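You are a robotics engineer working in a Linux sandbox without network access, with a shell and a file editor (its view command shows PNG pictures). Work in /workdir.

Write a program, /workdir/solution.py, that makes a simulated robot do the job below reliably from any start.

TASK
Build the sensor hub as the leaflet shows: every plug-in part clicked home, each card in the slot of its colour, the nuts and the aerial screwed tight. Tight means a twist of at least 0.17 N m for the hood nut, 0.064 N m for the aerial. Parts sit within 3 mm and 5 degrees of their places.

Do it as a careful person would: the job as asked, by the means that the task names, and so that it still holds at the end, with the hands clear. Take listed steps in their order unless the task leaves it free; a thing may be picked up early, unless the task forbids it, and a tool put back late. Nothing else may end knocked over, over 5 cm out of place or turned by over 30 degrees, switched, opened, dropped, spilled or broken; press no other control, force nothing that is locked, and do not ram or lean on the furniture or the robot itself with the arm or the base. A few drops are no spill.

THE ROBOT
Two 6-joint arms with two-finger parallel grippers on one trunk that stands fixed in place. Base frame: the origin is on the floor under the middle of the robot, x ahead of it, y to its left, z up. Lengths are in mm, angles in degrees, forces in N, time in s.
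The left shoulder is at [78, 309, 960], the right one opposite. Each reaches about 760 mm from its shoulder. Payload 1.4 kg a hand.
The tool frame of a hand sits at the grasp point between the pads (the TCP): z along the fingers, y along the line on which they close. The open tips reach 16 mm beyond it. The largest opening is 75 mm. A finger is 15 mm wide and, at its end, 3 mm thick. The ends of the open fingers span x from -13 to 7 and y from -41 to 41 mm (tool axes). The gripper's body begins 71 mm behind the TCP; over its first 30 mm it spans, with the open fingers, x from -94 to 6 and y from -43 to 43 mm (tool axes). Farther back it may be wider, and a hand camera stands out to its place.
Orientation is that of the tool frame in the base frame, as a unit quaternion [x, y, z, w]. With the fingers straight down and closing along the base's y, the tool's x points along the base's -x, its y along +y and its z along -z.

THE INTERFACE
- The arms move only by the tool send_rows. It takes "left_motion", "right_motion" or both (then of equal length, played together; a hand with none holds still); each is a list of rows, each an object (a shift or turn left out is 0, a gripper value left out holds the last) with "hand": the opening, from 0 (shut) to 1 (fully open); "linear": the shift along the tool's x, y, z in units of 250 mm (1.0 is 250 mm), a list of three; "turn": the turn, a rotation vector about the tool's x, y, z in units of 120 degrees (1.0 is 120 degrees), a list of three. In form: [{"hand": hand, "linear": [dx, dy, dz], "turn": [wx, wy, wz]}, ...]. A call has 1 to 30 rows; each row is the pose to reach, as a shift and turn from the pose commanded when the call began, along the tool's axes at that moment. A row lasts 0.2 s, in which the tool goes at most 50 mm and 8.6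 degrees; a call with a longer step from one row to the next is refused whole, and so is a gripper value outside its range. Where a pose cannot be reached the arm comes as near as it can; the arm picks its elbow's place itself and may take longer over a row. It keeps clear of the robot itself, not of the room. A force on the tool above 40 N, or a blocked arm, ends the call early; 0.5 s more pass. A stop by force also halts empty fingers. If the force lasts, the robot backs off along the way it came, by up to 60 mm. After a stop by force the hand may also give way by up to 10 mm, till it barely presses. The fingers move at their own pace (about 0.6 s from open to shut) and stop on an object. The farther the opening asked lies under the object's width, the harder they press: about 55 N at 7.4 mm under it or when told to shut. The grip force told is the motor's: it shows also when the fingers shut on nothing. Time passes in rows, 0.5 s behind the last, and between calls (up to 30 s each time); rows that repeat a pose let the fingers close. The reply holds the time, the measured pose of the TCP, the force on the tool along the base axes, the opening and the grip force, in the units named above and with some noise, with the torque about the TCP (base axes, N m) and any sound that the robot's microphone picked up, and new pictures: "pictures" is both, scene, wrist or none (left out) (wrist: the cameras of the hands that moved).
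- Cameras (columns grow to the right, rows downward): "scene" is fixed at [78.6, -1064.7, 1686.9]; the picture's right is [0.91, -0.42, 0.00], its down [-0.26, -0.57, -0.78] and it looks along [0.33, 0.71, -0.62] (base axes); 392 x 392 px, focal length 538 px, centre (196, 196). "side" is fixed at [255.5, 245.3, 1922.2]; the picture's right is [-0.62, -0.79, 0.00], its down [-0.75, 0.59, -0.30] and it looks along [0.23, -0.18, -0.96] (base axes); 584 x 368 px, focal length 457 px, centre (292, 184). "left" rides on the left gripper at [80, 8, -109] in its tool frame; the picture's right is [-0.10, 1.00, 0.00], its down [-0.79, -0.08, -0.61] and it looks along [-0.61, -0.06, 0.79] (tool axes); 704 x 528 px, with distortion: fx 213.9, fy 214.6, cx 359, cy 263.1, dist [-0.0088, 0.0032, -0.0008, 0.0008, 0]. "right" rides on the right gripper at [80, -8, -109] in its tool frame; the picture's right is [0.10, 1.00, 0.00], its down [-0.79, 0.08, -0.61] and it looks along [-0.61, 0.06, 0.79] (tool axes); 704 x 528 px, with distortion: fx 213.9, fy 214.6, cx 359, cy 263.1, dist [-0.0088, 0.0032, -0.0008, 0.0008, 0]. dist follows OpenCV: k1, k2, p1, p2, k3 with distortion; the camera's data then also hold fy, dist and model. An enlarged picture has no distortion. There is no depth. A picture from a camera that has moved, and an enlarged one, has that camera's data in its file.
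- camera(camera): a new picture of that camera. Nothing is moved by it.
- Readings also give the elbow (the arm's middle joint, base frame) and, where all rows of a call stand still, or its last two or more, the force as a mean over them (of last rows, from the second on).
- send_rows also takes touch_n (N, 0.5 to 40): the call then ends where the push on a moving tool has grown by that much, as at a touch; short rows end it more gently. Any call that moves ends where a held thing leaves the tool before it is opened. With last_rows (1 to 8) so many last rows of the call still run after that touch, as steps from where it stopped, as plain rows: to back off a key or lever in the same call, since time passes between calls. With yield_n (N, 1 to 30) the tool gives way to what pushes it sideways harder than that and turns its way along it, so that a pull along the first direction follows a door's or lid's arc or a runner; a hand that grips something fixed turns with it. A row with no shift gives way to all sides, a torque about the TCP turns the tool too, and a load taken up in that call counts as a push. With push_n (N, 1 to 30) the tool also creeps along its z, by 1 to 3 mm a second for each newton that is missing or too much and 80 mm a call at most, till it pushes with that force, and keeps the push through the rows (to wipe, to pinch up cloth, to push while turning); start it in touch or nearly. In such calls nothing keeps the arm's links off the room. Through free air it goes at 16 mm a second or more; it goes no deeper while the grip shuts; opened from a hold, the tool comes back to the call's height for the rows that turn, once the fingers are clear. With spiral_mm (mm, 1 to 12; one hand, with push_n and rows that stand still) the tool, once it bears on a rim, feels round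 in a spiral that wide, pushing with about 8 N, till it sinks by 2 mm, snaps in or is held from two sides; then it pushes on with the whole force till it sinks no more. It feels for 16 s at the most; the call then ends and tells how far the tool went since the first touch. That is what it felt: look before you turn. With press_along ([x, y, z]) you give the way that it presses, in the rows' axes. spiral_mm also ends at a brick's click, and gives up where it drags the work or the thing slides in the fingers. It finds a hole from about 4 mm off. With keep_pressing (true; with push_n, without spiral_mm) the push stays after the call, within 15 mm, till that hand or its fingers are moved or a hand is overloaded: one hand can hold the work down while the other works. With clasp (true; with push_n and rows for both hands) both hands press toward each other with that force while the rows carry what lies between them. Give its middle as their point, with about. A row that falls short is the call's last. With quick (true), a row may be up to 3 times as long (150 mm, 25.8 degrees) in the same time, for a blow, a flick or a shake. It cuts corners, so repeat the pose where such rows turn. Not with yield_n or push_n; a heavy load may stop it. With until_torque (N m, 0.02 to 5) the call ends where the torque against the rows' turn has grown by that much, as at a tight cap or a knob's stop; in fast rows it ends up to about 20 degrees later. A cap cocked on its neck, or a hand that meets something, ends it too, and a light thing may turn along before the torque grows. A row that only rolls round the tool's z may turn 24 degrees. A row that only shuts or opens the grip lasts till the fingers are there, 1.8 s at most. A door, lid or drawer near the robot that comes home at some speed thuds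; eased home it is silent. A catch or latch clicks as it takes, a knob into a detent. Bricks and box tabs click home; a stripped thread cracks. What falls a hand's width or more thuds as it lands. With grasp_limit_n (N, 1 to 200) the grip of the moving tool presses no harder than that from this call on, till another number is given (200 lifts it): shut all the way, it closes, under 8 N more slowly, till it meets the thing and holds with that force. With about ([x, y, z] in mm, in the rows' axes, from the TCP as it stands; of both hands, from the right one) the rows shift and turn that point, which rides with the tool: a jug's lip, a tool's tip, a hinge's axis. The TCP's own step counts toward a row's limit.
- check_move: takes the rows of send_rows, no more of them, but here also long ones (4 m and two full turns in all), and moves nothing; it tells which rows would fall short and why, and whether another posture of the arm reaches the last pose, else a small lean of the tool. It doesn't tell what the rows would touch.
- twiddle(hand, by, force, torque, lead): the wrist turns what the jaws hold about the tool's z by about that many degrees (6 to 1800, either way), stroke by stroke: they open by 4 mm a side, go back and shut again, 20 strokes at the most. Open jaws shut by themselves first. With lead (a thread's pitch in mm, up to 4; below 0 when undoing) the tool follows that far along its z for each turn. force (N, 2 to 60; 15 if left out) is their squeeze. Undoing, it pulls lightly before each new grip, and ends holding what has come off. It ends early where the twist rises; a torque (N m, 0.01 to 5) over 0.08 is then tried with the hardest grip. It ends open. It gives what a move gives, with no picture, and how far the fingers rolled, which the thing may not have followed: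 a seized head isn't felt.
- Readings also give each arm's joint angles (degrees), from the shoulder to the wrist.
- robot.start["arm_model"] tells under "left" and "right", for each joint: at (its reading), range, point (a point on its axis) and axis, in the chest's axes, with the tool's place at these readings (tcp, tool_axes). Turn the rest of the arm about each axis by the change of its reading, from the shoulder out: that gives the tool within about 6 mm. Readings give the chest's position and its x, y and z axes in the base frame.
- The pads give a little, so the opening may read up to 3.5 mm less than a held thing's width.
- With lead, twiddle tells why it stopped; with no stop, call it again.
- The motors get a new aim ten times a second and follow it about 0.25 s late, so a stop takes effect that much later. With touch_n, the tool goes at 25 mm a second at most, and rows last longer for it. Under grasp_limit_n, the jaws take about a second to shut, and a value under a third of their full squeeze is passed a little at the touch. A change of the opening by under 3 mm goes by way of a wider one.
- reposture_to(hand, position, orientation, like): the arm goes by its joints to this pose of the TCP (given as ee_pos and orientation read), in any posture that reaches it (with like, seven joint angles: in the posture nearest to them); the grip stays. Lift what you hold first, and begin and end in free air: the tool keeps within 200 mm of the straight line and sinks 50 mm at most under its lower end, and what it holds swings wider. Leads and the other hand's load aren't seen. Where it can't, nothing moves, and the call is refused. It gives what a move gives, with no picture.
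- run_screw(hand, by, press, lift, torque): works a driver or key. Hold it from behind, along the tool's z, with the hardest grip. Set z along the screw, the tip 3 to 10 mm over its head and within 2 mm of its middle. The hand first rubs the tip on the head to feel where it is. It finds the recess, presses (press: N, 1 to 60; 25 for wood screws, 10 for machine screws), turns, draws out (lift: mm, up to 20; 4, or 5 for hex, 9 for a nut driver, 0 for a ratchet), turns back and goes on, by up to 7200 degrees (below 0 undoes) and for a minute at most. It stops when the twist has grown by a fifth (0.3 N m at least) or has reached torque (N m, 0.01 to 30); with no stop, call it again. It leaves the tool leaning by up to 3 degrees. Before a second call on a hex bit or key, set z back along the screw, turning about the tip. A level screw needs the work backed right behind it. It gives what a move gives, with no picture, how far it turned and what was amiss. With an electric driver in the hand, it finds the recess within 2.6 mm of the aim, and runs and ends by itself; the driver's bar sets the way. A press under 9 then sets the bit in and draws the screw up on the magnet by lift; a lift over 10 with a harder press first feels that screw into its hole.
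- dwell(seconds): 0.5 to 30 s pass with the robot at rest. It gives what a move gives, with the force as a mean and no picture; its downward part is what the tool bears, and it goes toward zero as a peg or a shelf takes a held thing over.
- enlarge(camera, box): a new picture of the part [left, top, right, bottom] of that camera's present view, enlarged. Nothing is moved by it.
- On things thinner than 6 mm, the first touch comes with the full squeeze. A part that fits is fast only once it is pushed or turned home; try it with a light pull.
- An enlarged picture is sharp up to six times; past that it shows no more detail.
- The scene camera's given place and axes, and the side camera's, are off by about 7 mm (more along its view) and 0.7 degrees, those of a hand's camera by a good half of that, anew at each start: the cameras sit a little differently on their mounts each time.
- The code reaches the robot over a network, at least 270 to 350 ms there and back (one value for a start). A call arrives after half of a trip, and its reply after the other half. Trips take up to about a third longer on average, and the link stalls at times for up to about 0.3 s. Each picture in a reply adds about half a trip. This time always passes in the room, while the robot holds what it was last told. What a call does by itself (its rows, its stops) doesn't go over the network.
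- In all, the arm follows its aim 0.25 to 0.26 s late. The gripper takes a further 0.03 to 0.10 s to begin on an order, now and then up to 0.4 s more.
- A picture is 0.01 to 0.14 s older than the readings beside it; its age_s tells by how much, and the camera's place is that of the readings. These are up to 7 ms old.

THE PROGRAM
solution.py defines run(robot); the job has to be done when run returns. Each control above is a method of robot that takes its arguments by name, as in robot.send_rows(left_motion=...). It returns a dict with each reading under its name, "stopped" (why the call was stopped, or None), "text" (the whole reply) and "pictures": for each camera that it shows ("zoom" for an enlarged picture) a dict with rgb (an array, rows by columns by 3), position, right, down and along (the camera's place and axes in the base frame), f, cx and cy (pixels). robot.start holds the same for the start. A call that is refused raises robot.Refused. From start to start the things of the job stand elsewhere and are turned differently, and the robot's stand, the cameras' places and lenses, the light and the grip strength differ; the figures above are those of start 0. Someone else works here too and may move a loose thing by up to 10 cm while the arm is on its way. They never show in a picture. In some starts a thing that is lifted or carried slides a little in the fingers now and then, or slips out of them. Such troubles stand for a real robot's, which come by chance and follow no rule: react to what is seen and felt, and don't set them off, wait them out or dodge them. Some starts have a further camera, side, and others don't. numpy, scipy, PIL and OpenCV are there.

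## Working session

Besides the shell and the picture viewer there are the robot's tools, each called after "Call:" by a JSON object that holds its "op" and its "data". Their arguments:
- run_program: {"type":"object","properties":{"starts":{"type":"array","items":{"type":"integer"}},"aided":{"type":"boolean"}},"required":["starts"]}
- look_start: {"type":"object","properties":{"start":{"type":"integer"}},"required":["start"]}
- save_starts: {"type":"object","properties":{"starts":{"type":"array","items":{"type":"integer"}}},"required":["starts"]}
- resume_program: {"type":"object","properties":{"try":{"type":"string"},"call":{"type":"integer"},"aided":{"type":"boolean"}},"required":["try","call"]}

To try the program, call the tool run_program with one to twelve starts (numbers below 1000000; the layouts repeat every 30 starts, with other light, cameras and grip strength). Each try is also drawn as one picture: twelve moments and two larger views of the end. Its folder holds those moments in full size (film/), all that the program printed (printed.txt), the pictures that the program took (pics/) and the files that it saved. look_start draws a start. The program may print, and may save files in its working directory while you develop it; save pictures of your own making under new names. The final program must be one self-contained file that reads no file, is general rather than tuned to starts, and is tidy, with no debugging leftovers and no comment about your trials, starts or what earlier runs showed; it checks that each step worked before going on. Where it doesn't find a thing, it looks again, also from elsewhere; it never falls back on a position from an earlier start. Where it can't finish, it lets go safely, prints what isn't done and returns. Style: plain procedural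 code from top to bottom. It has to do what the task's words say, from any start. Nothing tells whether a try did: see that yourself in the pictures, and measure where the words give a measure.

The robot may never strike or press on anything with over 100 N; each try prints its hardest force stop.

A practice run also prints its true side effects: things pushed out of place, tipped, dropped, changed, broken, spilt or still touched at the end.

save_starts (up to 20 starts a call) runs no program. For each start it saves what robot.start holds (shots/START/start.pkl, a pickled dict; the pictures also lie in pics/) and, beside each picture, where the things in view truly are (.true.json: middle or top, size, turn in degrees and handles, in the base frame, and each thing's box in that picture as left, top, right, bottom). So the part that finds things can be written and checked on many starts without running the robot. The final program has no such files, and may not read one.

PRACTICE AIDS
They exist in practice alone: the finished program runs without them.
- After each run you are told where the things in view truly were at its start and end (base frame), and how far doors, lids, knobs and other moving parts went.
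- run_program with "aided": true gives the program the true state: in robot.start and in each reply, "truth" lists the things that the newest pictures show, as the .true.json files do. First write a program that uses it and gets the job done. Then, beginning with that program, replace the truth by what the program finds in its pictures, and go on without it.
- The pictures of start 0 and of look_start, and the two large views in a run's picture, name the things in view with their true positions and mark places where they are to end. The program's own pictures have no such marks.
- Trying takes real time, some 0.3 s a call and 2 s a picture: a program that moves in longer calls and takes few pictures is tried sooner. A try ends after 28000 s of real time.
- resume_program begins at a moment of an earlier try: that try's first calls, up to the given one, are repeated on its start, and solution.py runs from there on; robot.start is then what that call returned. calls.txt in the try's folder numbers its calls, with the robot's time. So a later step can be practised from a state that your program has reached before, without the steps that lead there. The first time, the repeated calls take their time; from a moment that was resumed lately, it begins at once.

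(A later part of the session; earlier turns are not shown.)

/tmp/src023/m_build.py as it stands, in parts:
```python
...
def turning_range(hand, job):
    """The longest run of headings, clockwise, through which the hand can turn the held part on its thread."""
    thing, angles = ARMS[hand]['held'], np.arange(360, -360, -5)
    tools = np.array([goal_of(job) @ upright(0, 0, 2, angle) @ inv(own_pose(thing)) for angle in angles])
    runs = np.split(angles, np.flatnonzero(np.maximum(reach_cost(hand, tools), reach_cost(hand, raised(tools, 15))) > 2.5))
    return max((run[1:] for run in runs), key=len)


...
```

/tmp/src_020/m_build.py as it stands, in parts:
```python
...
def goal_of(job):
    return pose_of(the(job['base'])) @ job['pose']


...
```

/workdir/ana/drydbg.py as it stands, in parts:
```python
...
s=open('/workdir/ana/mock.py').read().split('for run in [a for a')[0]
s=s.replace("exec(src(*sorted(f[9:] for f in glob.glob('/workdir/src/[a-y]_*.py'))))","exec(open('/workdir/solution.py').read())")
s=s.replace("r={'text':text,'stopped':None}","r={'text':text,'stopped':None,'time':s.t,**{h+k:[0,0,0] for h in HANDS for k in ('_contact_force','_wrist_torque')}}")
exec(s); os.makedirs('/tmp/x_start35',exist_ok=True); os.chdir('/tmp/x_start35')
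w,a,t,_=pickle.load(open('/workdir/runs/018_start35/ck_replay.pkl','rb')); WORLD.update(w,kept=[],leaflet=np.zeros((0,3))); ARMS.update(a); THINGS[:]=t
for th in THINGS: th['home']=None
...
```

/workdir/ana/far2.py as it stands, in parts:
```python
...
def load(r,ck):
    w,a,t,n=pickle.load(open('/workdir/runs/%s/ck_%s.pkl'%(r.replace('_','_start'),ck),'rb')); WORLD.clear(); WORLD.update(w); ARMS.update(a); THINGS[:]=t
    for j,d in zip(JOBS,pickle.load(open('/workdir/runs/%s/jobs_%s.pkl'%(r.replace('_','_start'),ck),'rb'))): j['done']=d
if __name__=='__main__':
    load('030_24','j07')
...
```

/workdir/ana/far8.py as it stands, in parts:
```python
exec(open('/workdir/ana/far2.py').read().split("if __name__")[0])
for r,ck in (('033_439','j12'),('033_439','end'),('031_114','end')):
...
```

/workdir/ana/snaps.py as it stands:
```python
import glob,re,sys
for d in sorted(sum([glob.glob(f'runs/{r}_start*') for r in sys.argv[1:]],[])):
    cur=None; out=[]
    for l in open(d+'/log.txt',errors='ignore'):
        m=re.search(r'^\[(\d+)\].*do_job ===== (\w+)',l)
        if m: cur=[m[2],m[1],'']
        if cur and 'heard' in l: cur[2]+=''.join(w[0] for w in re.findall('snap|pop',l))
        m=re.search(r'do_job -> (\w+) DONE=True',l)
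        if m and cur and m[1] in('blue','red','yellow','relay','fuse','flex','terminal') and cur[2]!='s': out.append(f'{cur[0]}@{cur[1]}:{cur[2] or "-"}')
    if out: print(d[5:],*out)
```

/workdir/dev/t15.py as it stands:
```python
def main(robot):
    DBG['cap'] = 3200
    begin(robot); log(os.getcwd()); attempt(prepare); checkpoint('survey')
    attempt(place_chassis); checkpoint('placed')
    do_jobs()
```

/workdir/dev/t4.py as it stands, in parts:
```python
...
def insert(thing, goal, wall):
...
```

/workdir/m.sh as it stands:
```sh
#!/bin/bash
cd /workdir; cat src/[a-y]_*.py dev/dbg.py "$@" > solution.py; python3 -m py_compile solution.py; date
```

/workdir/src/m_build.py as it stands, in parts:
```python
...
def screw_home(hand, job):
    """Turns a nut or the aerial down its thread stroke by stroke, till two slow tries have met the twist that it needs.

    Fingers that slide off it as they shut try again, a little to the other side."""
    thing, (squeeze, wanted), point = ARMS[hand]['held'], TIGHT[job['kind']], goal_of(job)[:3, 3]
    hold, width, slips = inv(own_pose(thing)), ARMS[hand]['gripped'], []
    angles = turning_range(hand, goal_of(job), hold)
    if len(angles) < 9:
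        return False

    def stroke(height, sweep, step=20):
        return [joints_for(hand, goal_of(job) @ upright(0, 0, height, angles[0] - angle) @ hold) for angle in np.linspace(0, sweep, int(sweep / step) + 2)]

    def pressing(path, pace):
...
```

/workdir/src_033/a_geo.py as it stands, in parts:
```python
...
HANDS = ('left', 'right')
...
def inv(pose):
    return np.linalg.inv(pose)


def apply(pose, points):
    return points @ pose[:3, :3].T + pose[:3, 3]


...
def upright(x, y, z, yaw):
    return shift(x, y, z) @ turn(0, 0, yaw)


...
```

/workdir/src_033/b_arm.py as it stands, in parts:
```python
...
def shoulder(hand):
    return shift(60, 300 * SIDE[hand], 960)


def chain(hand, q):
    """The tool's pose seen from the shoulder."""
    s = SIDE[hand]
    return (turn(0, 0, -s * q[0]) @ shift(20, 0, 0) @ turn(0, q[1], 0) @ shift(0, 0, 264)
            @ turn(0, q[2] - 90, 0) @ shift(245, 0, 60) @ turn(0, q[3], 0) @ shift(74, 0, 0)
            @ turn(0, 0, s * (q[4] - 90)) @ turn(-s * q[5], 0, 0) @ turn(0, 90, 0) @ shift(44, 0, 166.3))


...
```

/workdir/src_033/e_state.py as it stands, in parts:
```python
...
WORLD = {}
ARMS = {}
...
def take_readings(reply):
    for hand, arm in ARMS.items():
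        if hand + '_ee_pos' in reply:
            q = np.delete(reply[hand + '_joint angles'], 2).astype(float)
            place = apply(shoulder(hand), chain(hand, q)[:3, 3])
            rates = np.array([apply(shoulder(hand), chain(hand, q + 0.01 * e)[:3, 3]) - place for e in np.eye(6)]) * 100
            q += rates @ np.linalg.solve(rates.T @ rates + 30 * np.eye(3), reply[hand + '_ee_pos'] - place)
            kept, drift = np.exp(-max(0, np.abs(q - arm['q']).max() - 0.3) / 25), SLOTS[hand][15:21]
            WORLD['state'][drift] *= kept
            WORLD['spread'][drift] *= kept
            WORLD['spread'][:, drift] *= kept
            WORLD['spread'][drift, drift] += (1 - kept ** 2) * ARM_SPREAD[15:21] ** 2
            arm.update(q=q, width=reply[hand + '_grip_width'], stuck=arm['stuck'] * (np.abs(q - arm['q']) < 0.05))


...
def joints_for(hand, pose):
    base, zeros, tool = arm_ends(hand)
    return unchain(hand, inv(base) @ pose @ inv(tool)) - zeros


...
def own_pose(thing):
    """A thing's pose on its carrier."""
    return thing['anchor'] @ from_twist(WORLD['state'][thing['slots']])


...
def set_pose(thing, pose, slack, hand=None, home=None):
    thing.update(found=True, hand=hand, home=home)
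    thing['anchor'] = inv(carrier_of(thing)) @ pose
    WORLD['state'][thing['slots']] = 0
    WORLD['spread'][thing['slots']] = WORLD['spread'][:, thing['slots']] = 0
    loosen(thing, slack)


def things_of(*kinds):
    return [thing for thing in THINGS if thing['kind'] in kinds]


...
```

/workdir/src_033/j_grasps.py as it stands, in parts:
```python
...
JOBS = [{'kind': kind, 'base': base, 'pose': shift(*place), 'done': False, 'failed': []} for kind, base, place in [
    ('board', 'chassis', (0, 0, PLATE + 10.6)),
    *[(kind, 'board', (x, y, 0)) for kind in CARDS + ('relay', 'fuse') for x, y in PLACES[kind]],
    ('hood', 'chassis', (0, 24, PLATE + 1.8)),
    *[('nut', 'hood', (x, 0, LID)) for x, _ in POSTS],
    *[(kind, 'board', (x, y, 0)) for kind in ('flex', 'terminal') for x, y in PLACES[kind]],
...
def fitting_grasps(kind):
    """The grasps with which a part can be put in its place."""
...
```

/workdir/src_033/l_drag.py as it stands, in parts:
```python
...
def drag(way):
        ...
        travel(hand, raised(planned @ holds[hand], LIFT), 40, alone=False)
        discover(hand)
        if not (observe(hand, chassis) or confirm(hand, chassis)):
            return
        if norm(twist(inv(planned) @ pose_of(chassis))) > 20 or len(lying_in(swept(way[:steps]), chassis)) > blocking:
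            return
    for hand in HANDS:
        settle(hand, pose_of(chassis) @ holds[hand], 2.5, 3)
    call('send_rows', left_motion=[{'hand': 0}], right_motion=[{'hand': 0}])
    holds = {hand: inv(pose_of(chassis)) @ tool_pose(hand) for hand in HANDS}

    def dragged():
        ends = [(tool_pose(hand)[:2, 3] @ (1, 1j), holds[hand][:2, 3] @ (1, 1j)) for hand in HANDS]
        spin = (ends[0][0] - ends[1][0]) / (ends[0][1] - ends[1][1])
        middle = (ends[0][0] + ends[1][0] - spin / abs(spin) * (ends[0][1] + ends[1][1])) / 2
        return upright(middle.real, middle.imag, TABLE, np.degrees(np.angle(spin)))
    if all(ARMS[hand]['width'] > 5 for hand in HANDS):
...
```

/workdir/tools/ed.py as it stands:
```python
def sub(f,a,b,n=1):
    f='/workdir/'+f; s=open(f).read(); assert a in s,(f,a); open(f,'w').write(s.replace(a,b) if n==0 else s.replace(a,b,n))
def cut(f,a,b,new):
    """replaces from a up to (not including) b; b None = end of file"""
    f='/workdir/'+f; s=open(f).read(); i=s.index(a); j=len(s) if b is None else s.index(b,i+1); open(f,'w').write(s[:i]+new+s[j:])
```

```bash
cd /workdir; for l in 2 3 5 7 11 13; do tail -n1 /tmp/mk/$l.txt | rev | cut -c1-110 | rev; done; grep -n "^def \|^    def \|^class " ana/mock.py | tr '\n' ';' | cut -c1-1500; echo; grep -n -A16 "^def do_jobs" dev/dbg.py; sed -n '/^def screw_home/,/^def set_home/p' src/m_build.py | tail -46
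```

```text
5:class Fake:;7:    def __init__(s): s.q={h:ARMS[h]['q'].copy() for h in HANDS}; s.w={h:75 for h in HANDS}; s.t=0; s.n=0; s.pics=0; s.next={}; s.worst=(99,'');8:    def reply(s,text=''):;12:    def reposture_to(s,**k): return s.reply();13:    def twiddle(s,hand,**k): s.t+=60; return s.reply('the twist rose');14:    def send_rows(s,**k):;26:def say(*a): LOG.append(' '.join(map(str,a))); V and print(f'  {R.t:.0f}',*a);27:def snap(hand,p,m=0): R.pics+=1; R.t+=.8; return {};28:def register(*a,**k): return True;29:def confirm(h,t): R.pics+=1; return True;30:def discover(h):;33:def survey(done,views=None): return [];34:def look_round(*a): pass;35:def wrapf(name,f): ;37:def f(g,hand,thing,hold): R.next[hand]=hold['width']-1; r=g(hand,thing,hold); R.next.pop(hand); return r;39:def f(g,*a): PUSH[0]=1; r=g(*a); PUSH[0]=0; return r;41:def f(g,hand,pose,*a,**k): r=g(hand,pose,*a,**k); R.q[hand]=np.clip(joints_for(hand,pose),LOWEST,HIGHEST); take_readings(R.reply()); return r;43:def f(g,hand,path,*a,**k): NEXTQ[hand]=path[-1]; return g(hand,path,*a,**k);46:def f(g,hand,job,tool):;49:def is_caught(*a): R.t+=6; return True;50:def doubt_of(t): return 1;51:def feel_bench(*a): R.t+=4; return True;52:def stays_on(*a): return True;53:def f(g,hand,job): r=turning_range(hand,goal_of(job),inv(own_pose(ARMS[hand]['held']))); say(f'S{np.ptp(r) if len(r) else 0}'); R.t+=150; return True;55:def tl(P): return f"{180-lean_of(P):.0f}";56:def f(g,hand,thing,hold):;59:def f(g,hand,spot): say('>'+(f'{spot[:2

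115:def do_jobs(kinds=None):
116-    for i, job in 2 * list(enumerate(JOBS))[:9] + 2 * list(enumerate(JOBS))[9:]:
117-        if not job['done'] and (kinds is None or job['kind'] in kinds):
118-            attempt(do_job, job); checkpoint(f'j{i:02d}')
119-    for hand in HANDS: park(hand)
120-    print('t', round(now()), 'cpu', round(time.process_time()), 'not:', *[j['kind'] for j in JOBS if not j['done'] and (kinds is None or j['kind'] in kinds)])
121-_is_caught = is_caught
122-def is_caught(hand, job):
123-    global play
124-    inner, seen = play, [rel(job, ARMS[hand]['held'])[:3]]
125-    def play(*a, **k): r = inner(*a, **k); seen.append(rel(job, ARMS[hand]['held'])[:3]); return r
126-    try: r = _is_caught(hand, job)
127-    finally: play = inner
128-    log(f"t{now():.0f} is_caught {r} span {norm((seen[1] - seen[2])[:2]):.1f}", *seen); log(f"NOTE tug{norm((seen[1] - seen[2])[:2]):.1f}h{seen[-1][2]:.1f}"); return r
        aims = leading(hand, path, pace)
        return {hand: aims[:1] + list(aims[1:] - 1.5 * yielding(hand, point)[:, 2])}

    def resists():
        for q in stroke(height, min(55, sweep), 8)[1:]:
            if not play(pressing([q], 18)) or twist_of(hand) > wanted:
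                return ARMS[hand]['synced']
        return False
    park(OTHER[hand])
    height, sweep, stiff, tight, turned = height_over(job, thing), np.ptp(angles), False, 0, 0
    for _ in range(2 * int(3000 / sweep) + 10):
        before = tool_pose(hand)
        grip(hand, 0, grasp_limit_n=squeeze)
        slips = slips + [(inv(before) @ tool_pose(hand))[0, 3]] if abs(ARMS[hand]['width'] - width) > 4 else []
        if len(slips) > 3:
            grip(hand, width + 10, grasp_limit_n=200)
            let_go(hand)
            lose(thing)
            return False
        if slips:
            hold = ARMS[hand]['hold']['pose'] @ shift(-np.clip(slips, -2, 2).sum(), 0, 0)
            loosen(the('chassis'), (2, 2, 0, 0, 0, 1))
            see_hub(snap(hand, point, 60), job)
        elif stiff:
            stiff = resists()
            tight += stiff
        else:
            stiff = not play(pressing(stroke(height, sweep)[1:], 130), quick=True, until_torque=wanted) or twist_of(hand) > wanted
            if ARMS[hand]['width'] > 3:
                if not turned and not stays_on(hand):
                    grip(hand, 0, grasp_limit_n=200)
                    return False
                turned += sweep
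        if tight == 2 or turned > 4000:
            break
        grip(hand, width + 26)
        height, back = 1.5, (angles[0] - yaw_of(inv(goal_of(job)) @ pose_of(thing)) + 30) % 360 - 30
        follow(hand, stroke(9, max(back, 0))[::-1], 130, quick=True)
        settle(hand, tool_pose(hand, stroke(height, 0)[0]), 1.5, 3)
    grip(hand, width + 10, grasp_limit_n=200)
    if not tight:
        print(f"The {job['kind']} turns on and on, and may not be tight.")
    return True


def set_home(job, thing):bash: rev: command not found
bash: rev: command not found
bash: rev: command not found
bash: rev: command not found
bash: rev: command not found
bash: rev: command not found
bash: rev: command not found
bash: rev: command not found
bash: rev: command not found
bash: rev: command not found
bash: rev: command not found
bash: rev: command not found
```

```bash
cd /workdir; export OMP_NUM_THREADS=1 OPENBLAS_NUM_THREADS=1; cat > /tmp/e3.py <<'E'
exec(open('tools/ed.py').read())
sub('src/m_build.py',"inv(own_pose(thing)), ARMS[hand]['gripped'], []","inv(own_pose(thing)), ARMS[hand]['hold']['width'] - 1, []")
sub('dev/t15.py',"3200","2600")
E
python3 /tmp/e3.py; for l in 2 3 5 7 11 13; do tail -n1 /tmp/mk/$l.txt | tail -c 100; done
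cat > ana/scr_test.py <<'E'
exec(open('/workdir/ana/far2.py').read().split("if __name__")[0])
load('033_433','j09'); job=JOBS[10]; hand='left'; th=[t for t in things_of('nut')][0]; hold=fitting_grasps('nut')[0]
class F:
    Refused=RuntimeError; n=0; w=23; shut=[0,0,23,23,0,23,23,23,23,23]+[0]*9
    def r(s,st=None):
        d={'text':'','stopped':st}
        for h in HANDS:
            q=ARMS[h].get('aim',ARMS[h]['q']); d.update({h+'_ee_pos':apply(shoulder(h),chain(h,q)[:3,3]),h+'_joint angles':np.insert(q,2,0),h+'_grip_width':s.w})
        return d
    def reposture_to(s,**k): return s.r()
    def send_rows(s,**k):
        m=k.get('left_motion')
        if m and 'hand' in m[0]: s.w=m[0]['hand']*75 or s.shut.pop(0); print('w',round(s.w),end='; ')
        return s.r()
WORLD['robot']=F(); snap=lambda *a:{}; see_hub=lambda *a:True; park=lambda h:None; stays_on=lambda h:print('stays',end='; ') or True
a=turning_range(hand,goal_of(job),hold['pose']); T=goal_of(job)@upright(0,0,6,a[0])@hold['pose']
ARMS[hand].update(q=joints_for(hand,T),held=th,hold=hold,gripped=23,synced=False,width=0); set_pose(th,T@inv(hold['pose']),np.ones(6),hand)
print(screw_home(hand,job),th['found'])
E
python3 ana/scr_test.py; ./m.sh dev/t15.py; python3 ana/drydbg.py 2>&1 | tail -3 | cut -c1-300
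```

```text
:rf0/12 flex:rf0/12 flex:rf28/24 terminal:rf0/14 terminal:rf0/14 terminal:rf0/14 aerial:rf1/15 S240
> flex:rf0/12 terminal:rf0/14 terminal:lf10/14 terminal:rf0/22 > terminal:rf0/14 aerial:rf1/15 S240
 flex:rf0/12 terminal:rf0/14 terminal:rf28/22 terminal:rf28/14 > terminal:rf0/14 aerial:rf1/15 S235
2 flex:rf10/12 terminal:lf0/14 terminal:rf0/14 terminal:rf0/14 > terminal:rf0/14 aerial:rf1/15 S235
al:rf10/14 terminal:rf10/14 > terminal:rf0/14 terminal:rf52/22 > terminal:rf0/14 aerial:rf1/15 S235
28/24 flex:rf55/12 > flex:rf0/12 terminal:rf0/14 terminal:rf0/14 terminal:rf0/14 aerial:rf5/15 S230
w 0; w 49; w 0; w 49; w 23; stays; w 49; w 23; w 49; w 0; w 49; w 23; w 49; w 23; w 49; w 23; w 49; w 23; w 49; w 23; w 49; w 0; w 49; w 0; w 49; w 0; w 49; w 0; w 33; w 28; False False
t 1083 cpu 28 not:
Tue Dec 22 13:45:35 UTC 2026
```

Call:
{"op": "run_program", "data": {"starts": [444,445,446,447,448,449,450,452,458,463,469,471]}}

```text
start 444: the program ran to its end; ended at 2079 s after 1076 calls; force stops 0; side effects: none; picture: runs/034_start444/film.png
truly, at the start (base frame, mm): hub chassis middle [561.0, -30.0, 786.0], turned -92.0 degrees; main board middle [655.0, 303.0, 765.0], turned 72.0 degrees; hub hood middle [786.0, -421.0, 780.0], turned 120.0 degrees; blue sensor card middle [397.0, -4.0, 744.0], turned 52.0 degrees; yellow sensor card middle [423.0, 444.0, 744.0], turned -11.0 degrees; red sensor card middle [498.0, 244.0, 756.0], turned -137.0 degrees; relay middle [516.0, 427.0, 753.0], turned -111.0 degrees; relay middle [714.0, -118.0, 753.0], turned -5.0 degrees; relay middle [372.0, 303.0, 753.0], turned -121.0 degrees; fuse carrier middle [585.0, -245.0, 749.0], turned -44.0 degrees; fuse carrier middle [723.0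, -27.0, 749.0], turned -169.0 degrees; flex connector middle [373.0, -72.0, 759.0], turned 168.0 degrees; flex connector middle [674.0, -153.0, 759.0], turned -33.0 degrees; flex connector middle [526.0, -206.0, 759.0], turned 164.0 degrees; flex connector middle [627.0, -307.0, 759.0], turned 113.0 degrees; terminal plug middle [408.0, -148.0, 749.0], turned -111.0 degrees
truly, at the end (base frame, mm): hub chassis middle [422.0, -27.0, 786.0], turned -91.0 degrees; main board middle [422.0, -28.0, 779.0], turned -91.0 degrees; hub hood middle [446.0, -29.0, 799.0], turned -91.0 degrees; blue sensor card middle [442.0, 67.0, 790.0], turned -90.0 degrees; yellow sensor card middle [442.0, 39.0, 790.0], turned -90.0 degrees; red sensor card middle [442.0, 11.0, 790.0], turned -91.0 degrees; relay middle [457.0, -126.0, 781.0], turned -90.0 degrees; relay middle [458.0, -62.0, 781.0], turned -91.0 degrees; relay middle [458.0, -94.0, 781.0], turned -91.0 degrees; fuse carrier middle [418.0, -70.0, 777.0], turned -91.0 degrees; fuse carrier middle [418.0, -110.0, 777.0], turned 89.0 degrees; flex connector middle [373.0, 69.0, 787.0], turned -91.0 degrees; flex connector middle [373.0, 4.0, 787.0], turned -88.0 degrees; flex connector middle [373.0, 37.0, 787.0], turned -91.0 degrees; flex connector middle [372.0, -27.0, 787.0], turned -91.0 degrees; terminal plug middle [372.0, -59.0, 777.0], turned -91.0 degrees
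t 2079 cpu 117 not:

start 445: the program ran to its end; ended at 2056 s after 1094 calls; force stops 0; side effects: none; picture: runs/034_start445/film.png
truly, at the start (base frame, mm): hub chassis middle [530.0, 90.0, 786.0], turned -90.0 degrees; main board middle [575.0, 395.0, 765.0], turned -90.0 degrees; hub hood middle [642.0, -307.0, 780.0], turned -109.0 degrees; blue sensor card middle [438.0, 309.0, 744.0], turned -83.0 degrees; yellow sensor card middle [339.0, 352.0, 744.0], turned -38.0 degrees; red sensor card middle [323.0, 172.0, 744.0], turned 134.0 degrees; relay middle [664.0, 272.0, 753.0], turned -178.0 degrees; relay middle [738.0, 358.0, 753.0], turned 136.0 degrees; relay middle [645.0, 197.0, 753.0], turned 120.0 degrees; fuse carrier middle [362.0, 464.0, 749.0], turned -117.0 degrees; fuse carrier middle [463.0, -143.0, 749.0], turned -148.0 degrees; flex connector middle [525.0, -126.0, 759.0], turned -13.0 degrees; flex connector middle [673.0, 21.0, 759.0], turned -103.0 degrees; flex connector middle [398.0, -48.0, 759.0], turned 162.0 degrees; flex connector middle [370.0, -261.0, 759.0], turned -156.0 degrees; terminal plug middle [429.0, -316.0, 749.0], turned -137.0 degrees
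truly, at the end (base frame, mm): hub chassis middle [399.0, 24.0, 786.0], turned -90.0 degrees; main board middle [398.0, 25.0, 779.0], turned -90.0 degrees; hub hood middle [422.0, 24.0, 799.0], turned -90.0 degrees; blue sensor card middle [418.0, 120.0, 790.0], turned -89.0 degrees; yellow sensor card middle [418.0, 92.0, 790.0], turned -89.0 degrees; red sensor card middle [418.0, 64.0, 790.0], turned -90.0 degrees; relay middle [436.0, -73.0, 781.0], turned -89.0 degrees; relay middle [436.0, -9.0, 781.0], turned -89.0 degrees; relay middle [436.0, -41.0, 781.0], turned -88.0 degrees; fuse carrier middle [396.0, -17.0, 777.0], turned -89.0 degrees; fuse carrier middle [396.0, -57.0, 777.0], turned -89.0 degrees; flex connector middle [349.0, 56.0, 787.0], turned -90.0 degrees; flex connector middle [349.0, 24.0, 787.0], turned -90.0 degrees; flex connector middle [348.0, 120.0, 787.0], turned -90.0 degrees; flex connector middle [349.0, 88.0, 787.0], turned -89.0 degrees; terminal plug middle [350.0, -8.0, 777.0], turned -89.0 degrees
t 2056 cpu 126 not:

start 446: the program ran to its end; ended at 1899 s after 991 calls; force stops 0; side effects: none; picture: runs/034_start446/film.png
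truly, at the start (base frame, mm): hub chassis middle [514.0, 18.0, 786.0], turned -94.0 degrees; main board middle [703.0, 372.0, 761.0], turned 97.0 degrees; hub hood middle [565.0, -295.0, 780.0], turned -84.0 degrees; blue sensor card middle [607.0, 318.0, 748.0], turned -166.0 degrees; yellow sensor card middle [339.0, 259.0, 744.0], turned 93.0 degrees; red sensor card middle [673.0, 101.0, 744.0], turned -174.0 degrees; relay middle [474.0, 468.0, 753.0], turned 113.0 degrees; relay middle [355.0, 150.0, 753.0], turned -104.0 degrees; relay middle [399.0, 55.0, 753.0], turned 9.0 degrees; fuse carrier middle [632.0, -108.0, 749.0], turned -67.0 degrees; fuse carrier middle [680.0, 47.0, 749.0], turned -15.0 degrees; flex connector middle [386.0, 106.0, 759.0], turned -102.0 degrees; flex connector middle [430.0, -375.0, 759.0], turned -12.0 degrees; flex connector middle [348.0, 11.0, 759.0], turned 88.0 degrees; flex connector middle [323.0, -140.0, 759.0], turned -154.0 degrees; terminal plug middle [698.0, -244.0, 749.0], turned 1.0 degrees
truly, at the end (base frame, mm): hub chassis middle [412.0, -5.0, 786.0], turned -90.0 degrees; main board middle [412.0, -5.0, 779.0], turned -90.0 degrees; hub hood middle [436.0, -6.0, 799.0], turned -90.0 degrees; blue sensor card middle [432.0, 90.0, 790.0], turned -91.0 degrees; yellow sensor card middle [432.0, 62.0, 790.0], turned -91.0 degrees; red sensor card middle [432.0, 34.0, 790.0], turned -90.0 degrees; relay middle [448.0, -39.0, 781.0], turned -90.0 degrees; relay middle [448.0, -71.0, 781.0], turned -90.0 degrees; relay middle [448.0, -103.0, 781.0], turned -91.0 degrees; fuse carrier middle [408.0, -87.0, 777.0], turned -90.0 degrees; fuse carrier middle [409.0, -47.0, 777.0], turned -90.0 degrees;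 flex connector middle [363.0, 59.0, 787.0], turned -90.0 degrees; flex connector middle [363.0, -5.0, 787.0], turned -89.0 degrees; flex connector middle [363.0, 91.0, 787.0], turned -90.0 degrees; flex connector middle [363.0, 27.0, 787.0], turned -90.0 degrees; terminal plug middle [362.0, -101.0, 777.0], turned -90.0 degrees
t 1899 cpu 114 not: nut

start 447: the program ran to its end; ended at 1737 s after 901 calls; force stops 0; side effects: none; picture: runs/034_start447/film.png
truly, at the start (base frame, mm): hub chassis middle [530.0, 40.0, 786.0], turned -90.0 degrees; main board middle [636.0, 444.0, 763.0], turned 40.0 degrees; hub hood middle [702.0, -312.0, 780.0], turned -156.0 degrees; blue sensor card middle [659.0, 188.0, 744.0], turned -47.0 degrees; yellow sensor card middle [349.0, 513.0, 744.0], turned 80.0 degrees; red sensor card middle [473.0, 255.0, 744.0], turned -180.0 degrees; relay middle [396.0, 118.0, 753.0], turned -152.0 degrees; relay middle [410.0, 59.0, 753.0], turned 162.0 degrees; relay middle [356.0, 333.0, 753.0], turned -39.0 degrees; fuse carrier middle [652.0, -24.0, 749.0], turned -116.0 degrees; fuse carrier middle [552.0, -154.0, 749.0], turned -35.0 degrees; flex connector middle [506.0, -472.0, 759.0], turned -14.0 degrees; flex connector middle [371.0, -344.0, 759.0], turned -23.0 degrees; flex connector middle [501.0, -259.0, 759.0], turned 33.0 degrees; flex connector middle [374.0, -396.0, 759.0], turned -84.0 degrees; terminal plug middle [681.0, -119.0, 749.0], turned 32.0 degrees
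truly, at the end (base frame, mm): hub chassis middle [412.0, -3.0, 786.0], turned -92.0 degrees; main board middle [411.0, -3.0, 779.0], turned -92.0 degrees; hub hood middle [435.0, -4.0, 799.0], turned -92.0 degrees; blue sensor card middle [435.0, 91.0, 790.0], turned -93.0 degrees; yellow sensor card middle [434.0, 63.0, 790.0], turned -92.0 degrees; red sensor card middle [433.0, 35.0, 790.0], turned -92.0 degrees; relay middle [445.0, -71.0, 781.0], turned -93.0 degrees; relay middle [444.0, -103.0, 781.0], turned -93.0 degrees; relay middle [447.0, -39.0, 781.0], turned -93.0 degrees; fuse carrier middle [407.0, -45.0, 777.0], turned -92.0 degrees; fuse carrier middle [405.0, -85.0, 777.0], turned -92.0 degrees; flex connector middle [363.0, 31.0, 787.0], turned -93.0 degrees; flex connector middle [365.0, 63.0, 787.0], turned -92.0 degrees; flex connector middle [362.0, -1.0, 787.0], turned -92.0 degrees; flex connector middle [366.0, 95.0, 787.0], turned -92.0 degrees; terminal plug middle [358.0, -97.0, 777.0], turned -93.0 degrees
t 1737 cpu 85 not:

start 448: the program ran to its end; ended at 1666 s after 951 calls; force stops 0; side effects: none; picture: runs/034_start448/film.png
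truly, at the start (base frame, mm): hub chassis middle [588.0, -46.0, 786.0], turned -90.0 degrees; main board middle [789.0, 316.0, 763.0], turned 37.0 degrees; hub hood middle [710.0, -410.0, 780.0], turned -87.0 degrees; blue sensor card middle [438.0, 392.0, 744.0], turned -142.0 degrees; yellow sensor card middle [532.0, 410.0, 744.0], turned 84.0 degrees; red sensor card middle [613.0, 310.0, 744.0], turned 31.0 degrees; relay middle [418.0, -83.0, 753.0], turned -19.0 degrees; relay middle [601.0, 134.0, 753.0], turned 69.0 degrees; relay middle [451.0, 26.0, 753.0], turned 19.0 degrees; fuse carrier middle [710.0, 64.0, 749.0], turned 116.0 degrees; fuse carrier middle [476.0, -158.0, 749.0], turned -72.0 degrees; flex connector middle [536.0, -427.0, 759.0], turned 0.0 degrees; flex connector middle [526.0, -511.0, 759.0], turned -10.0 degrees; flex connector middle [424.0, -140.0, 759.0], turned -98.0 degrees; flex connector middle [619.0, -418.0, 759.0], turned 15.0 degrees; terminal plug middle [476.0, -29.0, 749.0], turned 37.0 degrees
truly, at the end (base frame, mm): hub chassis middle [469.0, -42.0, 786.0], turned -90.0 degrees; main board middle [817.0, 320.0, 761.0], turned 94.0 degrees; hub hood middle [493.0, -41.0, 799.0], turned -91.0 degrees; blue sensor card middle [443.0, 296.0, 744.0], turned 0.0 degrees; yellow sensor card middle [437.0, 229.0, 744.0], turned -90.0 degrees; red sensor card middle [613.0, 310.0, 744.0], turned 31.0 degrees; relay middle [545.0, -261.0, 754.0], turned 105.0 degrees; relay middle [601.0, 134.0, 753.0], turned 69.0 degrees; relay middle [447.0, -370.0, 754.0], turned 0.0 degrees; fuse carrier middle [710.0, 64.0, 749.0], turned 116.0 degrees; fuse carrier middle [431.0, -435.0, 749.0], turned 74.0 degrees; flex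 connector middle [536.0, -427.0, 759.0], turned 0.0 degrees; flex connector middle [526.0, -511.0, 759.0], turned -10.0 degrees; flex connector middle [447.0, -515.0, 759.0], turned 134.0 degrees; flex connector middle [619.0, -418.0, 759.0], turned 15.0 degrees; terminal plug middle [494.0, -292.0, 749.0], turned -136.0 degrees
t 1666 cpu 123 not: board blue yellow red relay relay relay fuse fuse flex flex flex flex terminal terminal terminal

start 449: the program ran to its end; ended at 1722 s after 888 calls; force stops 0; side effects: none; picture: runs/034_start449/film.png
truly, at the start (base frame, mm): hub chassis middle [480.0, -60.0, 786.0], turned -90.0 degrees; main board middle [552.0, 341.0, 763.0], turned -98.0 degrees; hub hood middle [573.0, -467.0, 780.0], turned 104.0 degrees; blue sensor card middle [615.0, 119.0, 744.0], turned -51.0 degrees; yellow sensor card middle [277.0, 11.0, 744.0], turned 19.0 degrees; red sensor card middle [350.0, 54.0, 744.0], turned 91.0 degrees; relay middle [346.0, -6.0, 753.0], turned -123.0 degrees; relay middle [298.0, 267.0, 753.0], turned 154.0 degrees; relay middle [320.0, -117.0, 753.0], turned 106.0 degrees; fuse carrier middle [335.0, 163.0, 749.0], turned 22.0 degrees; fuse carrier middle [308.0, -238.0, 749.0], turned -151.0 degrees; flex connector middle [425.0, -287.0, 759.0], turned 109.0 degrees; flex connector middle [502.0, -263.0, 759.0], turned -90.0 degrees; flex connector middle [425.0, -513.0, 759.0], turned -80.0 degrees; flex connector middle [267.0, -133.0, 759.0], turned -74.0 degrees; terminal plug middle [593.0, -162.0, 749.0], turned 104.0 degrees
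truly, at the end (base frame, mm): hub chassis middle [433.0, -23.0, 786.0], turned -90.0 degrees; main board middle [432.0, -22.0, 779.0], turned -90.0 degrees; hub hood middle [456.0, -22.0, 799.0], turned -90.0 degrees; blue sensor card middle [452.0, 73.0, 790.0], turned -89.0 degrees; yellow sensor card middle [452.0, 45.0, 790.0], turned -90.0 degrees; red sensor card middle [452.0, 17.0, 790.0], turned -89.0 degrees; relay middle [470.0, -88.0, 781.0], turned -90.0 degrees; relay middle [469.0, -56.0, 781.0], turned -90.0 degrees; relay middle [470.0, -120.0, 781.0], turned -90.0 degrees; fuse carrier middle [430.0, -64.0, 777.0], turned 90.0 degrees; fuse carrier middle [430.0, -104.0, 777.0], turned -89.0 degrees; flex connector middle [383.0, 41.0, 787.0], turned -89.0 degrees; flex connector middle [382.0, 73.0, 787.0], turned -90.0 degrees; flex connector middle [383.0, -23.0, 787.0], turned -88.0 degrees; flex connector middle [383.0, 9.0, 787.0], turned -89.0 degrees; terminal plug middle [384.0, -119.0, 777.0], turned -89.0 degrees
t 1722 cpu 87 not:

start 450: the program ran to its end; ended at 2086 s after 1087 calls; force stops 0; side effects: none; picture: runs/034_start450/film.png
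truly, at the start (base frame, mm): hub chassis middle [580.0, 40.0, 786.0], turned -90.0 degrees; main board middle [715.0, 348.0, 763.0], turned 7.0 degrees; hub hood middle [645.0, -275.0, 780.0], turned -90.0 degrees; blue sensor card middle [423.0, 244.0, 744.0], turned -124.0 degrees; yellow sensor card middle [399.0, 393.0, 744.0], turned -116.0 degrees; red sensor card middle [505.0, 506.0, 744.0], turned -67.0 degrees; relay middle [702.0, 121.0, 753.0], turned 71.0 degrees; relay middle [508.0, 223.0, 753.0], turned 1.0 degrees; relay middle [402.0, 167.0, 753.0], turned 79.0 degrees; fuse carrier middle [412.0, -116.0, 749.0], turned 165.0 degrees; fuse carrier middle [387.0, -157.0, 749.0], turned 27.0 degrees; flex connector middle [400.0, 71.0, 759.0], turned 96.0 degrees; flex connector middle [447.0, -450.0, 759.0], turned -54.0 degrees; flex connector middle [571.0, -261.0, 759.0], turned -91.0 degrees; flex connector middle [756.0, -259.0, 759.0], turned 147.0 degrees; terminal plug middle [467.0, 113.0, 749.0], turned -75.0 degrees
truly, at the end (base frame, mm): hub chassis middle [423.0, 20.0, 786.0], turned -90.0 degrees; main board middle [423.0, 21.0, 779.0], turned -90.0 degrees; hub hood middle [447.0, 19.0, 799.0], turned -90.0 degrees; blue sensor card middle [443.0, 116.0, 790.0], turned -90.0 degrees; yellow sensor card middle [443.0, 88.0, 790.0], turned -90.0 degrees; red sensor card middle [443.0, 60.0, 790.0], turned -90.0 degrees; relay middle [459.0, -14.0, 781.0], turned -90.0 degrees; relay middle [459.0, -78.0, 781.0], turned -89.0 degrees; relay middle [459.0, -46.0, 781.0], turned -91.0 degrees; fuse carrier middle [419.0, -61.0, 777.0], turned 89.0 degrees; fuse carrier middle [419.0, -21.0, 777.0], turned 90.0 degrees; flex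 connector middle [374.0, 117.0, 787.0], turned -90.0 degrees; flex connector middle [374.0, 53.0, 787.0], turned -89.0 degrees; flex connector middle [374.0, 85.0, 787.0], turned -90.0 degrees; flex connector middle [373.0, 21.0, 787.0], turned -91.0 degrees; terminal plug middle [373.0, -43.0, 777.0], turned -90.0 degrees
t 2086 cpu 106 not:

start 452: the program ran to its end; ended at 1837 s after 895 calls; force stops 0; side effects: none; picture: runs/034_start452/film.png
truly, at the start (base frame, mm): hub chassis middle [580.0, 90.0, 786.0], turned -90.0 degrees; main board middle [651.0, 427.0, 765.0], turned -85.0 degrees; hub hood middle [731.0, -290.0, 780.0], turned -45.0 degrees; blue sensor card middle [485.0, 524.0, 747.0], turned -90.0 degrees; yellow sensor card middle [384.0, 443.0, 744.0], turned -70.0 degrees; red sensor card middle [507.0, 463.0, 770.0], turned 31.0 degrees; relay middle [609.0, 266.0, 753.0], turned -88.0 degrees; relay middle [466.0, -10.0, 753.0], turned -113.0 degrees; relay middle [397.0, 532.0, 753.0], turned -22.0 degrees; fuse carrier middle [407.0, 319.0, 749.0], turned -82.0 degrees; fuse carrier middle [611.0, -126.0, 749.0], turned -99.0 degrees; flex connector middle [387.0, -18.0, 759.0], turned -7.0 degrees; flex connector middle [413.0, 61.0, 759.0], turned -70.0 degrees; flex connector middle [456.0, -225.0, 759.0], turned -39.0 degrees; flex connector middle [426.0, -116.0, 759.0], turned 78.0 degrees; terminal plug middle [364.0, -149.0, 749.0], turned 76.0 degrees
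truly, at the end (base frame, mm): hub chassis middle [419.0, -19.0, 786.0], turned -91.0 degrees; main board middle [419.0, -19.0, 779.0], turned -91.0 degrees; hub hood middle [443.0, -20.0, 799.0], turned -91.0 degrees; blue sensor card middle [440.0, 76.0, 790.0], turned -91.0 degrees; yellow sensor card middle [440.0, 48.0, 790.0], turned -91.0 degrees; red sensor card middle [439.0, 20.0, 790.0], turned -91.0 degrees; relay middle [455.0, -53.0, 781.0], turned -91.0 degrees; relay middle [454.0, -117.0, 781.0], turned -91.0 degrees; relay middle [455.0, -85.0, 781.0], turned -91.0 degrees; fuse carrier middle [415.0, -101.0, 777.0], turned -90.0 degrees; fuse carrier middle [415.0, -61.0, 777.0], turned -91.0 degrees; flex connector middle [370.0, 14.0, 787.0], turned -90.0 degrees; flex connector middle [371.0, 78.0, 787.0], turned -91.0 degrees; flex connector middle [370.0, -18.0, 787.0], turned -92.0 degrees; flex connector middle [370.0, 46.0, 787.0], turned -91.0 degrees; terminal plug middle [369.0, -50.0, 777.0], turned -91.0 degrees
t 1837 cpu 90 not:

start 458: the program ran to its end; ended at 2036 s after 1056 calls; force stops 0; side effects: none; picture: runs/034_start458/film.png
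truly, at the start (base frame, mm): hub chassis middle [522.0, -16.0, 786.0], turned 91.0 degrees; main board middle [556.0, 273.0, 765.0], turned -85.0 degrees; hub hood middle [654.0, -434.0, 780.0], turned 159.0 degrees; blue sensor card middle [453.0, 316.0, 747.0], turned -173.0 degrees; yellow sensor card middle [293.0, 338.0, 744.0], turned -43.0 degrees; red sensor card middle [365.0, 165.0, 744.0], turned 158.0 degrees; relay middle [378.0, 442.0, 753.0], turned 42.0 degrees; relay middle [276.0, 97.0, 753.0], turned 60.0 degrees; relay middle [632.0, 102.0, 753.0], turned 13.0 degrees; fuse carrier middle [294.0, 234.0, 749.0], turned 118.0 degrees; fuse carrier middle [248.0, 257.0, 749.0], turned -102.0 degrees; flex connector middle [378.0, -50.0, 759.0], turned -19.0 degrees; flex connector middle [395.0, -197.0, 759.0], turned -111.0 degrees; flex connector middle [597.0, -233.0, 759.0], turned -99.0 degrees; flex connector middle [615.0, -309.0, 759.0], turned 48.0 degrees; terminal plug middle [280.0, -109.0, 749.0], turned -20.0 degrees
truly, at the end (base frame, mm): hub chassis middle [414.0, -47.0, 786.0], turned -81.0 degrees; main board middle [413.0, -47.0, 779.0], turned -81.0 degrees; hub hood middle [438.0, -44.0, 799.0], turned -82.0 degrees; blue sensor card middle [419.0, 50.0, 790.0], turned -81.0 degrees; yellow sensor card middle [423.0, 22.0, 790.0], turned -82.0 degrees; red sensor card middle [427.0, -6.0, 790.0], turned -82.0 degrees; relay middle [464.0, -139.0, 781.0], turned -82.0 degrees; relay middle [459.0, -107.0, 781.0], turned -81.0 degrees; relay middle [455.0, -75.0, 781.0], turned -80.0 degrees; fuse carrier middle [417.0, -89.0, 777.0], turned 99.0 degrees; fuse carrier middle [423.0, -129.0, 777.0], turned 99.0 degrees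; flex connector middle [350.0, 40.0, 787.0], turned -81.0 degrees; flex connector middle [355.0, 9.0, 787.0], turned -81.0 degrees; flex connector middle [365.0, -55.0, 787.0], turned -81.0 degrees; flex connector middle [360.0, -23.0, 787.0], turned -82.0 degrees; terminal plug middle [374.0, -118.0, 777.0], turned -81.0 degrees
t 2036 cpu 102 not:

start 463: the program ran to its end; ended at 2236 s after 1207 calls; force stops 0; side effects: none; picture: runs/034_start463/film.png
truly, at the start (base frame, mm): hub chassis middle [547.0, -86.0, 786.0], turned -87.0 degrees; main board middle [670.0, 303.0, 760.0], turned 83.0 degrees; hub hood middle [688.0, -460.0, 780.0], turned -104.0 degrees; blue sensor card middle [372.0, 236.0, 749.0], turned -9.0 degrees; yellow sensor card middle [441.0, 215.0, 750.0], turned 81.0 degrees; red sensor card middle [448.0, 118.0, 744.0], turned 117.0 degrees; relay middle [341.0, 357.0, 753.0], turned 4.0 degrees; relay middle [567.0, 105.0, 753.0], turned 10.0 degrees; relay middle [435.0, -9.0, 753.0], turned -3.0 degrees; fuse carrier middle [343.0, 73.0, 749.0], turned 49.0 degrees; fuse carrier middle [658.0, -40.0, 749.0], turned 163.0 degrees; flex connector middle [702.0, -89.0, 759.0], turned -154.0 degrees; flex connector middle [517.0, -297.0, 759.0], turned 115.0 degrees; flex connector middle [432.0, -327.0, 759.0], turned 109.0 degrees; flex connector middle [477.0, -330.0, 759.0], turned -81.0 degrees; terminal plug middle [390.0, -342.0, 749.0], turned -129.0 degrees
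truly, at the end (base frame, mm): hub chassis middle [417.0, -21.0, 786.0], turned -90.0 degrees; main board middle [417.0, -20.0, 779.0], turned -90.0 degrees; hub hood middle [442.0, -21.0, 799.0], turned -89.0 degrees; blue sensor card middle [436.0, 75.0, 790.0], turned -90.0 degrees; yellow sensor card middle [437.0, 47.0, 790.0], turned -89.0 degrees; red sensor card middle [437.0, 19.0, 790.0], turned -90.0 degrees; relay middle [454.0, -86.0, 781.0], turned -90.0 degrees; relay middle [455.0, -118.0, 781.0], turned -90.0 degrees; relay middle [454.0, -54.0, 781.0], turned -90.0 degrees; fuse carrier middle [414.0, -63.0, 777.0], turned -90.0 degrees; fuse carrier middle [415.0, -102.0, 777.0], turned 90.0 degrees; flex connector middle [368.0, -21.0, 787.0], turned -90.0 degrees; flex connector middle [367.0, 43.0, 787.0], turned -90.0 degrees; flex connector middle [368.0, 11.0, 787.0], turned -89.0 degrees; flex connector middle [367.0, 75.0, 787.0], turned -89.0 degrees; terminal plug middle [368.0, -53.0, 777.0], turned -90.0 degrees
A click was not heard at the fuse.
t 2236 cpu 133 not:

start 469: the program ran to its end; ended at 2177 s after 1144 calls; force stops 0; side effects: none; picture: runs/034_start469/film.png
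truly, at the start (base frame, mm): hub chassis middle [659.0, -77.0, 786.0], turned -80.0 degrees; main board middle [690.0, 359.0, 765.0], turned 77.0 degrees; hub hood middle [774.0, -458.0, 780.0], turned -47.0 degrees; blue sensor card middle [439.0, 332.0, 744.0], turned -119.0 degrees; yellow sensor card middle [511.0, 438.0, 744.0], turned -171.0 degrees; red sensor card middle [455.0, 236.0, 744.0], turned -30.0 degrees; relay middle [471.0, -16.0, 753.0], turned 166.0 degrees; relay middle [548.0, 143.0, 753.0], turned -55.0 degrees; relay middle [456.0, 138.0, 753.0], turned -7.0 degrees; fuse carrier middle [465.0, -177.0, 749.0], turned -119.0 degrees; fuse carrier middle [734.0, -291.0, 749.0], turned 119.0 degrees; flex connector middle [499.0, 32.0, 759.0], turned 65.0 degrees; flex connector middle [482.0, -549.0, 759.0], turned -105.0 degrees; flex connector middle [640.0, -287.0, 759.0], turned -19.0 degrees; flex connector middle [408.0, -92.0, 759.0], turned 39.0 degrees; terminal plug middle [519.0, -257.0, 749.0], turned -108.0 degrees
truly, at the end (base frame, mm): hub chassis middle [469.0, -39.0, 786.0], turned -91.0 degrees; main board middle [468.0, -40.0, 779.0], turned -91.0 degrees; hub hood middle [493.0, -41.0, 799.0], turned -91.0 degrees; blue sensor card middle [490.0, 55.0, 790.0], turned -91.0 degrees; yellow sensor card middle [489.0, 27.0, 790.0], turned -91.0 degrees; red sensor card middle [489.0, -1.0, 790.0], turned -91.0 degrees; relay middle [504.0, -138.0, 781.0], turned -92.0 degrees; relay middle [504.0, -74.0, 781.0], turned -90.0 degrees; relay middle [504.0, -106.0, 781.0], turned -91.0 degrees; fuse carrier middle [464.0, -122.0, 777.0], turned -91.0 degrees; fuse carrier middle [465.0, -82.0, 777.0], turned -91.0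 degrees; flex connector middle [421.0, 57.0, 787.0], turned -91.0 degrees; flex connector middle [420.0, -7.0, 787.0], turned -92.0 degrees; flex connector middle [419.0, -39.0, 787.0], turned -92.0 degrees; flex connector middle [420.0, 25.0, 787.0], turned -91.0 degrees; terminal plug middle [418.0, -135.0, 777.0], turned -91.0 degrees
t 2177 cpu 115 not:

start 471: the program ran to its end; ended at 1872 s after 970 calls; force stops 0; side effects: none; picture: runs/034_start471/film.png
truly, at the start (base frame, mm): hub chassis middle [529.0, -74.0, 786.0], turned -89.0 degrees; main board middle [704.0, 299.0, 762.0], turned -9.0 degrees; hub hood middle [685.0, -387.0, 780.0], turned -156.0 degrees; blue sensor card middle [313.0, 48.0, 744.0], turned -71.0 degrees; yellow sensor card middle [548.0, 156.0, 746.0], turned -79.0 degrees; red sensor card middle [399.0, 72.0, 744.0], turned -27.0 degrees; relay middle [648.0, 37.0, 753.0], turned 139.0 degrees; relay middle [509.0, 397.0, 753.0], turned 62.0 degrees; relay middle [634.0, 124.0, 753.0], turned -134.0 degrees; fuse carrier middle [397.0, -70.0, 749.0], turned 134.0 degrees; fuse carrier middle [641.0, -78.0, 749.0], turned 87.0 degrees; flex connector middle [641.0, -152.0, 759.0], turned 37.0 degrees; flex connector middle [463.0, -460.0, 759.0], turned -150.0 degrees; flex connector middle [337.0, -169.0, 759.0], turned 167.0 degrees; flex connector middle [333.0, -386.0, 759.0], turned -89.0 degrees; terminal plug middle [413.0, -513.0, 749.0], turned 156.0 degrees
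truly, at the end (base frame, mm): hub chassis middle [449.0, -36.0, 786.0], turned -88.0 degrees; main board middle [449.0, -36.0, 779.0], turned -88.0 degrees; hub hood middle [473.0, -36.0, 799.0], turned -88.0 degrees; blue sensor card middle [466.0, 59.0, 790.0], turned -88.0 degrees; yellow sensor card middle [467.0, 31.0, 790.0], turned -89.0 degrees; red sensor card middle [468.0, 3.0, 790.0], turned -88.0 degrees; relay middle [487.0, -70.0, 781.0], turned -89.0 degrees; relay middle [488.0, -133.0, 781.0], turned -88.0 degrees; relay middle [488.0, -101.0, 782.0], turned -88.0 degrees; fuse carrier middle [448.0, -119.0, 777.0], turned -88.0 degrees; fuse carrier middle [447.0, -79.0, 777.0], turned 92.0 degrees; flex connector middle [400.0, -38.0, 787.0], turned -88.0 degrees; flex connector middle [398.0, 26.0, 787.0], turned -88.0 degrees; flex connector middle [399.0, -6.0, 787.0], turned -88.0 degrees; flex connector middle [397.0, 58.0, 787.0], turned -89.0 degrees; terminal plug middle [402.0, -102.0, 777.0], turned -88.0 degrees
t 1872 cpu 98 not:
```

```bash
cd /workdir; python3 tools/ev.py 034_446 | grep NUT | cut -c1-700; python3 tools/ev.py 034_448 | head -3 | cut -c1-600; python3 tools/ev.py 034_463 | cut -c1-400 | head -12; python3 ana/snaps.py 034 | cut -c1-200
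```

```text
  [503] t911 NUT nut:rr36 > <left@514> lose(nut)@514 nut:rr36 > nut:lf0 {tug3.3h6.0} E {rise0.5} <left@615> S 
  [629] t1181 NUT **NOTDONE**  flex✓  flex✓  flex✓  flex✓  terminal✓  terminal✓ 
  [922] t1772 NUT **NOTDONE**
034_start448 surveyed@51 relay:rf0 > relay:rf0 > fuse:rf0 > flex:rf0 > terminal:rf10 > DRAG [461.4 -41.3] 
  [147] t243 BOARD blue:lg9!152 blue:lc0 > yellow:lg1 > board:lr62(w0.0/45.0)!191 board:lr62 lose(board)@193!194 lose(board)@194 lose(board)@198 lose(board)@202 lose(board)@206 lose(board)@210 lose(board)@214 lose(board)@218 lose(board)@232 lose(board)@236 lose(board)@250 lose(board)@264 lose(board)@278 lose(board)@282 lose(board)@296 lose(board)@310 lose(board)@314 lose(board)@318 lose(board)@322 lose(board)@336 lose(board)@340 lose(board)@344 lose(board)@358 lose(board)@362 lose(board)@366 **NOTDONE** 
  [366] t606 BLUE **NOTDONE** 
034_start463 lose(flex)@48 lose(aerial)@48 lose(terminal)@52 surveyed@53 red:lg1 > relay:lf28 > relay:rf10 lose(relay)@89!90 fuse:rf0 lose(fuse)@96!97 lose(flex)@100 relay:rf10(w25.9/15.0)!117 fuse:rf0(w16.8/26.0)!126 nut:rf0 > nut:rf0 > relay:rf10 lose(relay)@159!160 relay:rc10 lose(relay)@165!167 relay:rc10 > lose(relay)@183 fuse:rf0 lose(fuse)@193!195 fuse:rc52 > lose(chassis)@218 DRAG [546.4 -
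  [239] t383 BOARD fuse:lf52 > board:lf37 > fuse:rf0 > board:rf36 > board:rf10 E 
  [329] t544 BLUE blue:lf27!337 blue:lc0(w0.1/32.1)!347 blue:lc20(w6.9/32.1)!355 blue:lc0 lose(blue)@357!359 blue:lc0!366 blue:lc0!373 blue:lc20!380 blue:lc20 > blue:lg1 H E P 
  [433] t721 YELLOW yellow:lf36 lose(yellow)@436!438 yellow:lf42!445 yellow:lf46 E P 
  [474] t794 RED red:lg1 H E P  relay✓ 
  [537] t919 RELAY relay:lf28!539 relay:lf28 E P 
  [559] t968 RELAY relay:rc35!562 relay:rc35 > relay:rf0 E P  fuse✓  fuse✓  hood✓ 
  [705] t1239 NUT nut:rr28 > nut:lf0 {tug3.1h4.5} E {rise1.0} S 
  [811] t1458 NUT nut:rf0 {tug2.8h5.1} E {rise0.1} <left@895> S 
  [913] t1662 FLEX flex:rf28 lose(flex)@915!916 flex:rf28 P 
  [937] t1707 FLEX flex:rf10 e!959[-2.1 1. 4.6 E P  flex✓ 
  [993] t1830 FLEX flex:rc57!995 flex:rr62 lose(flex)@1000!1000 flex:rc57 > flex:rf28!1021 flex:rf0 P  terminal✓ 
034_start450 flex@835:sps flex@874:sps
034_start452 flex@732:sps
034_start463 fuse@618:-
```

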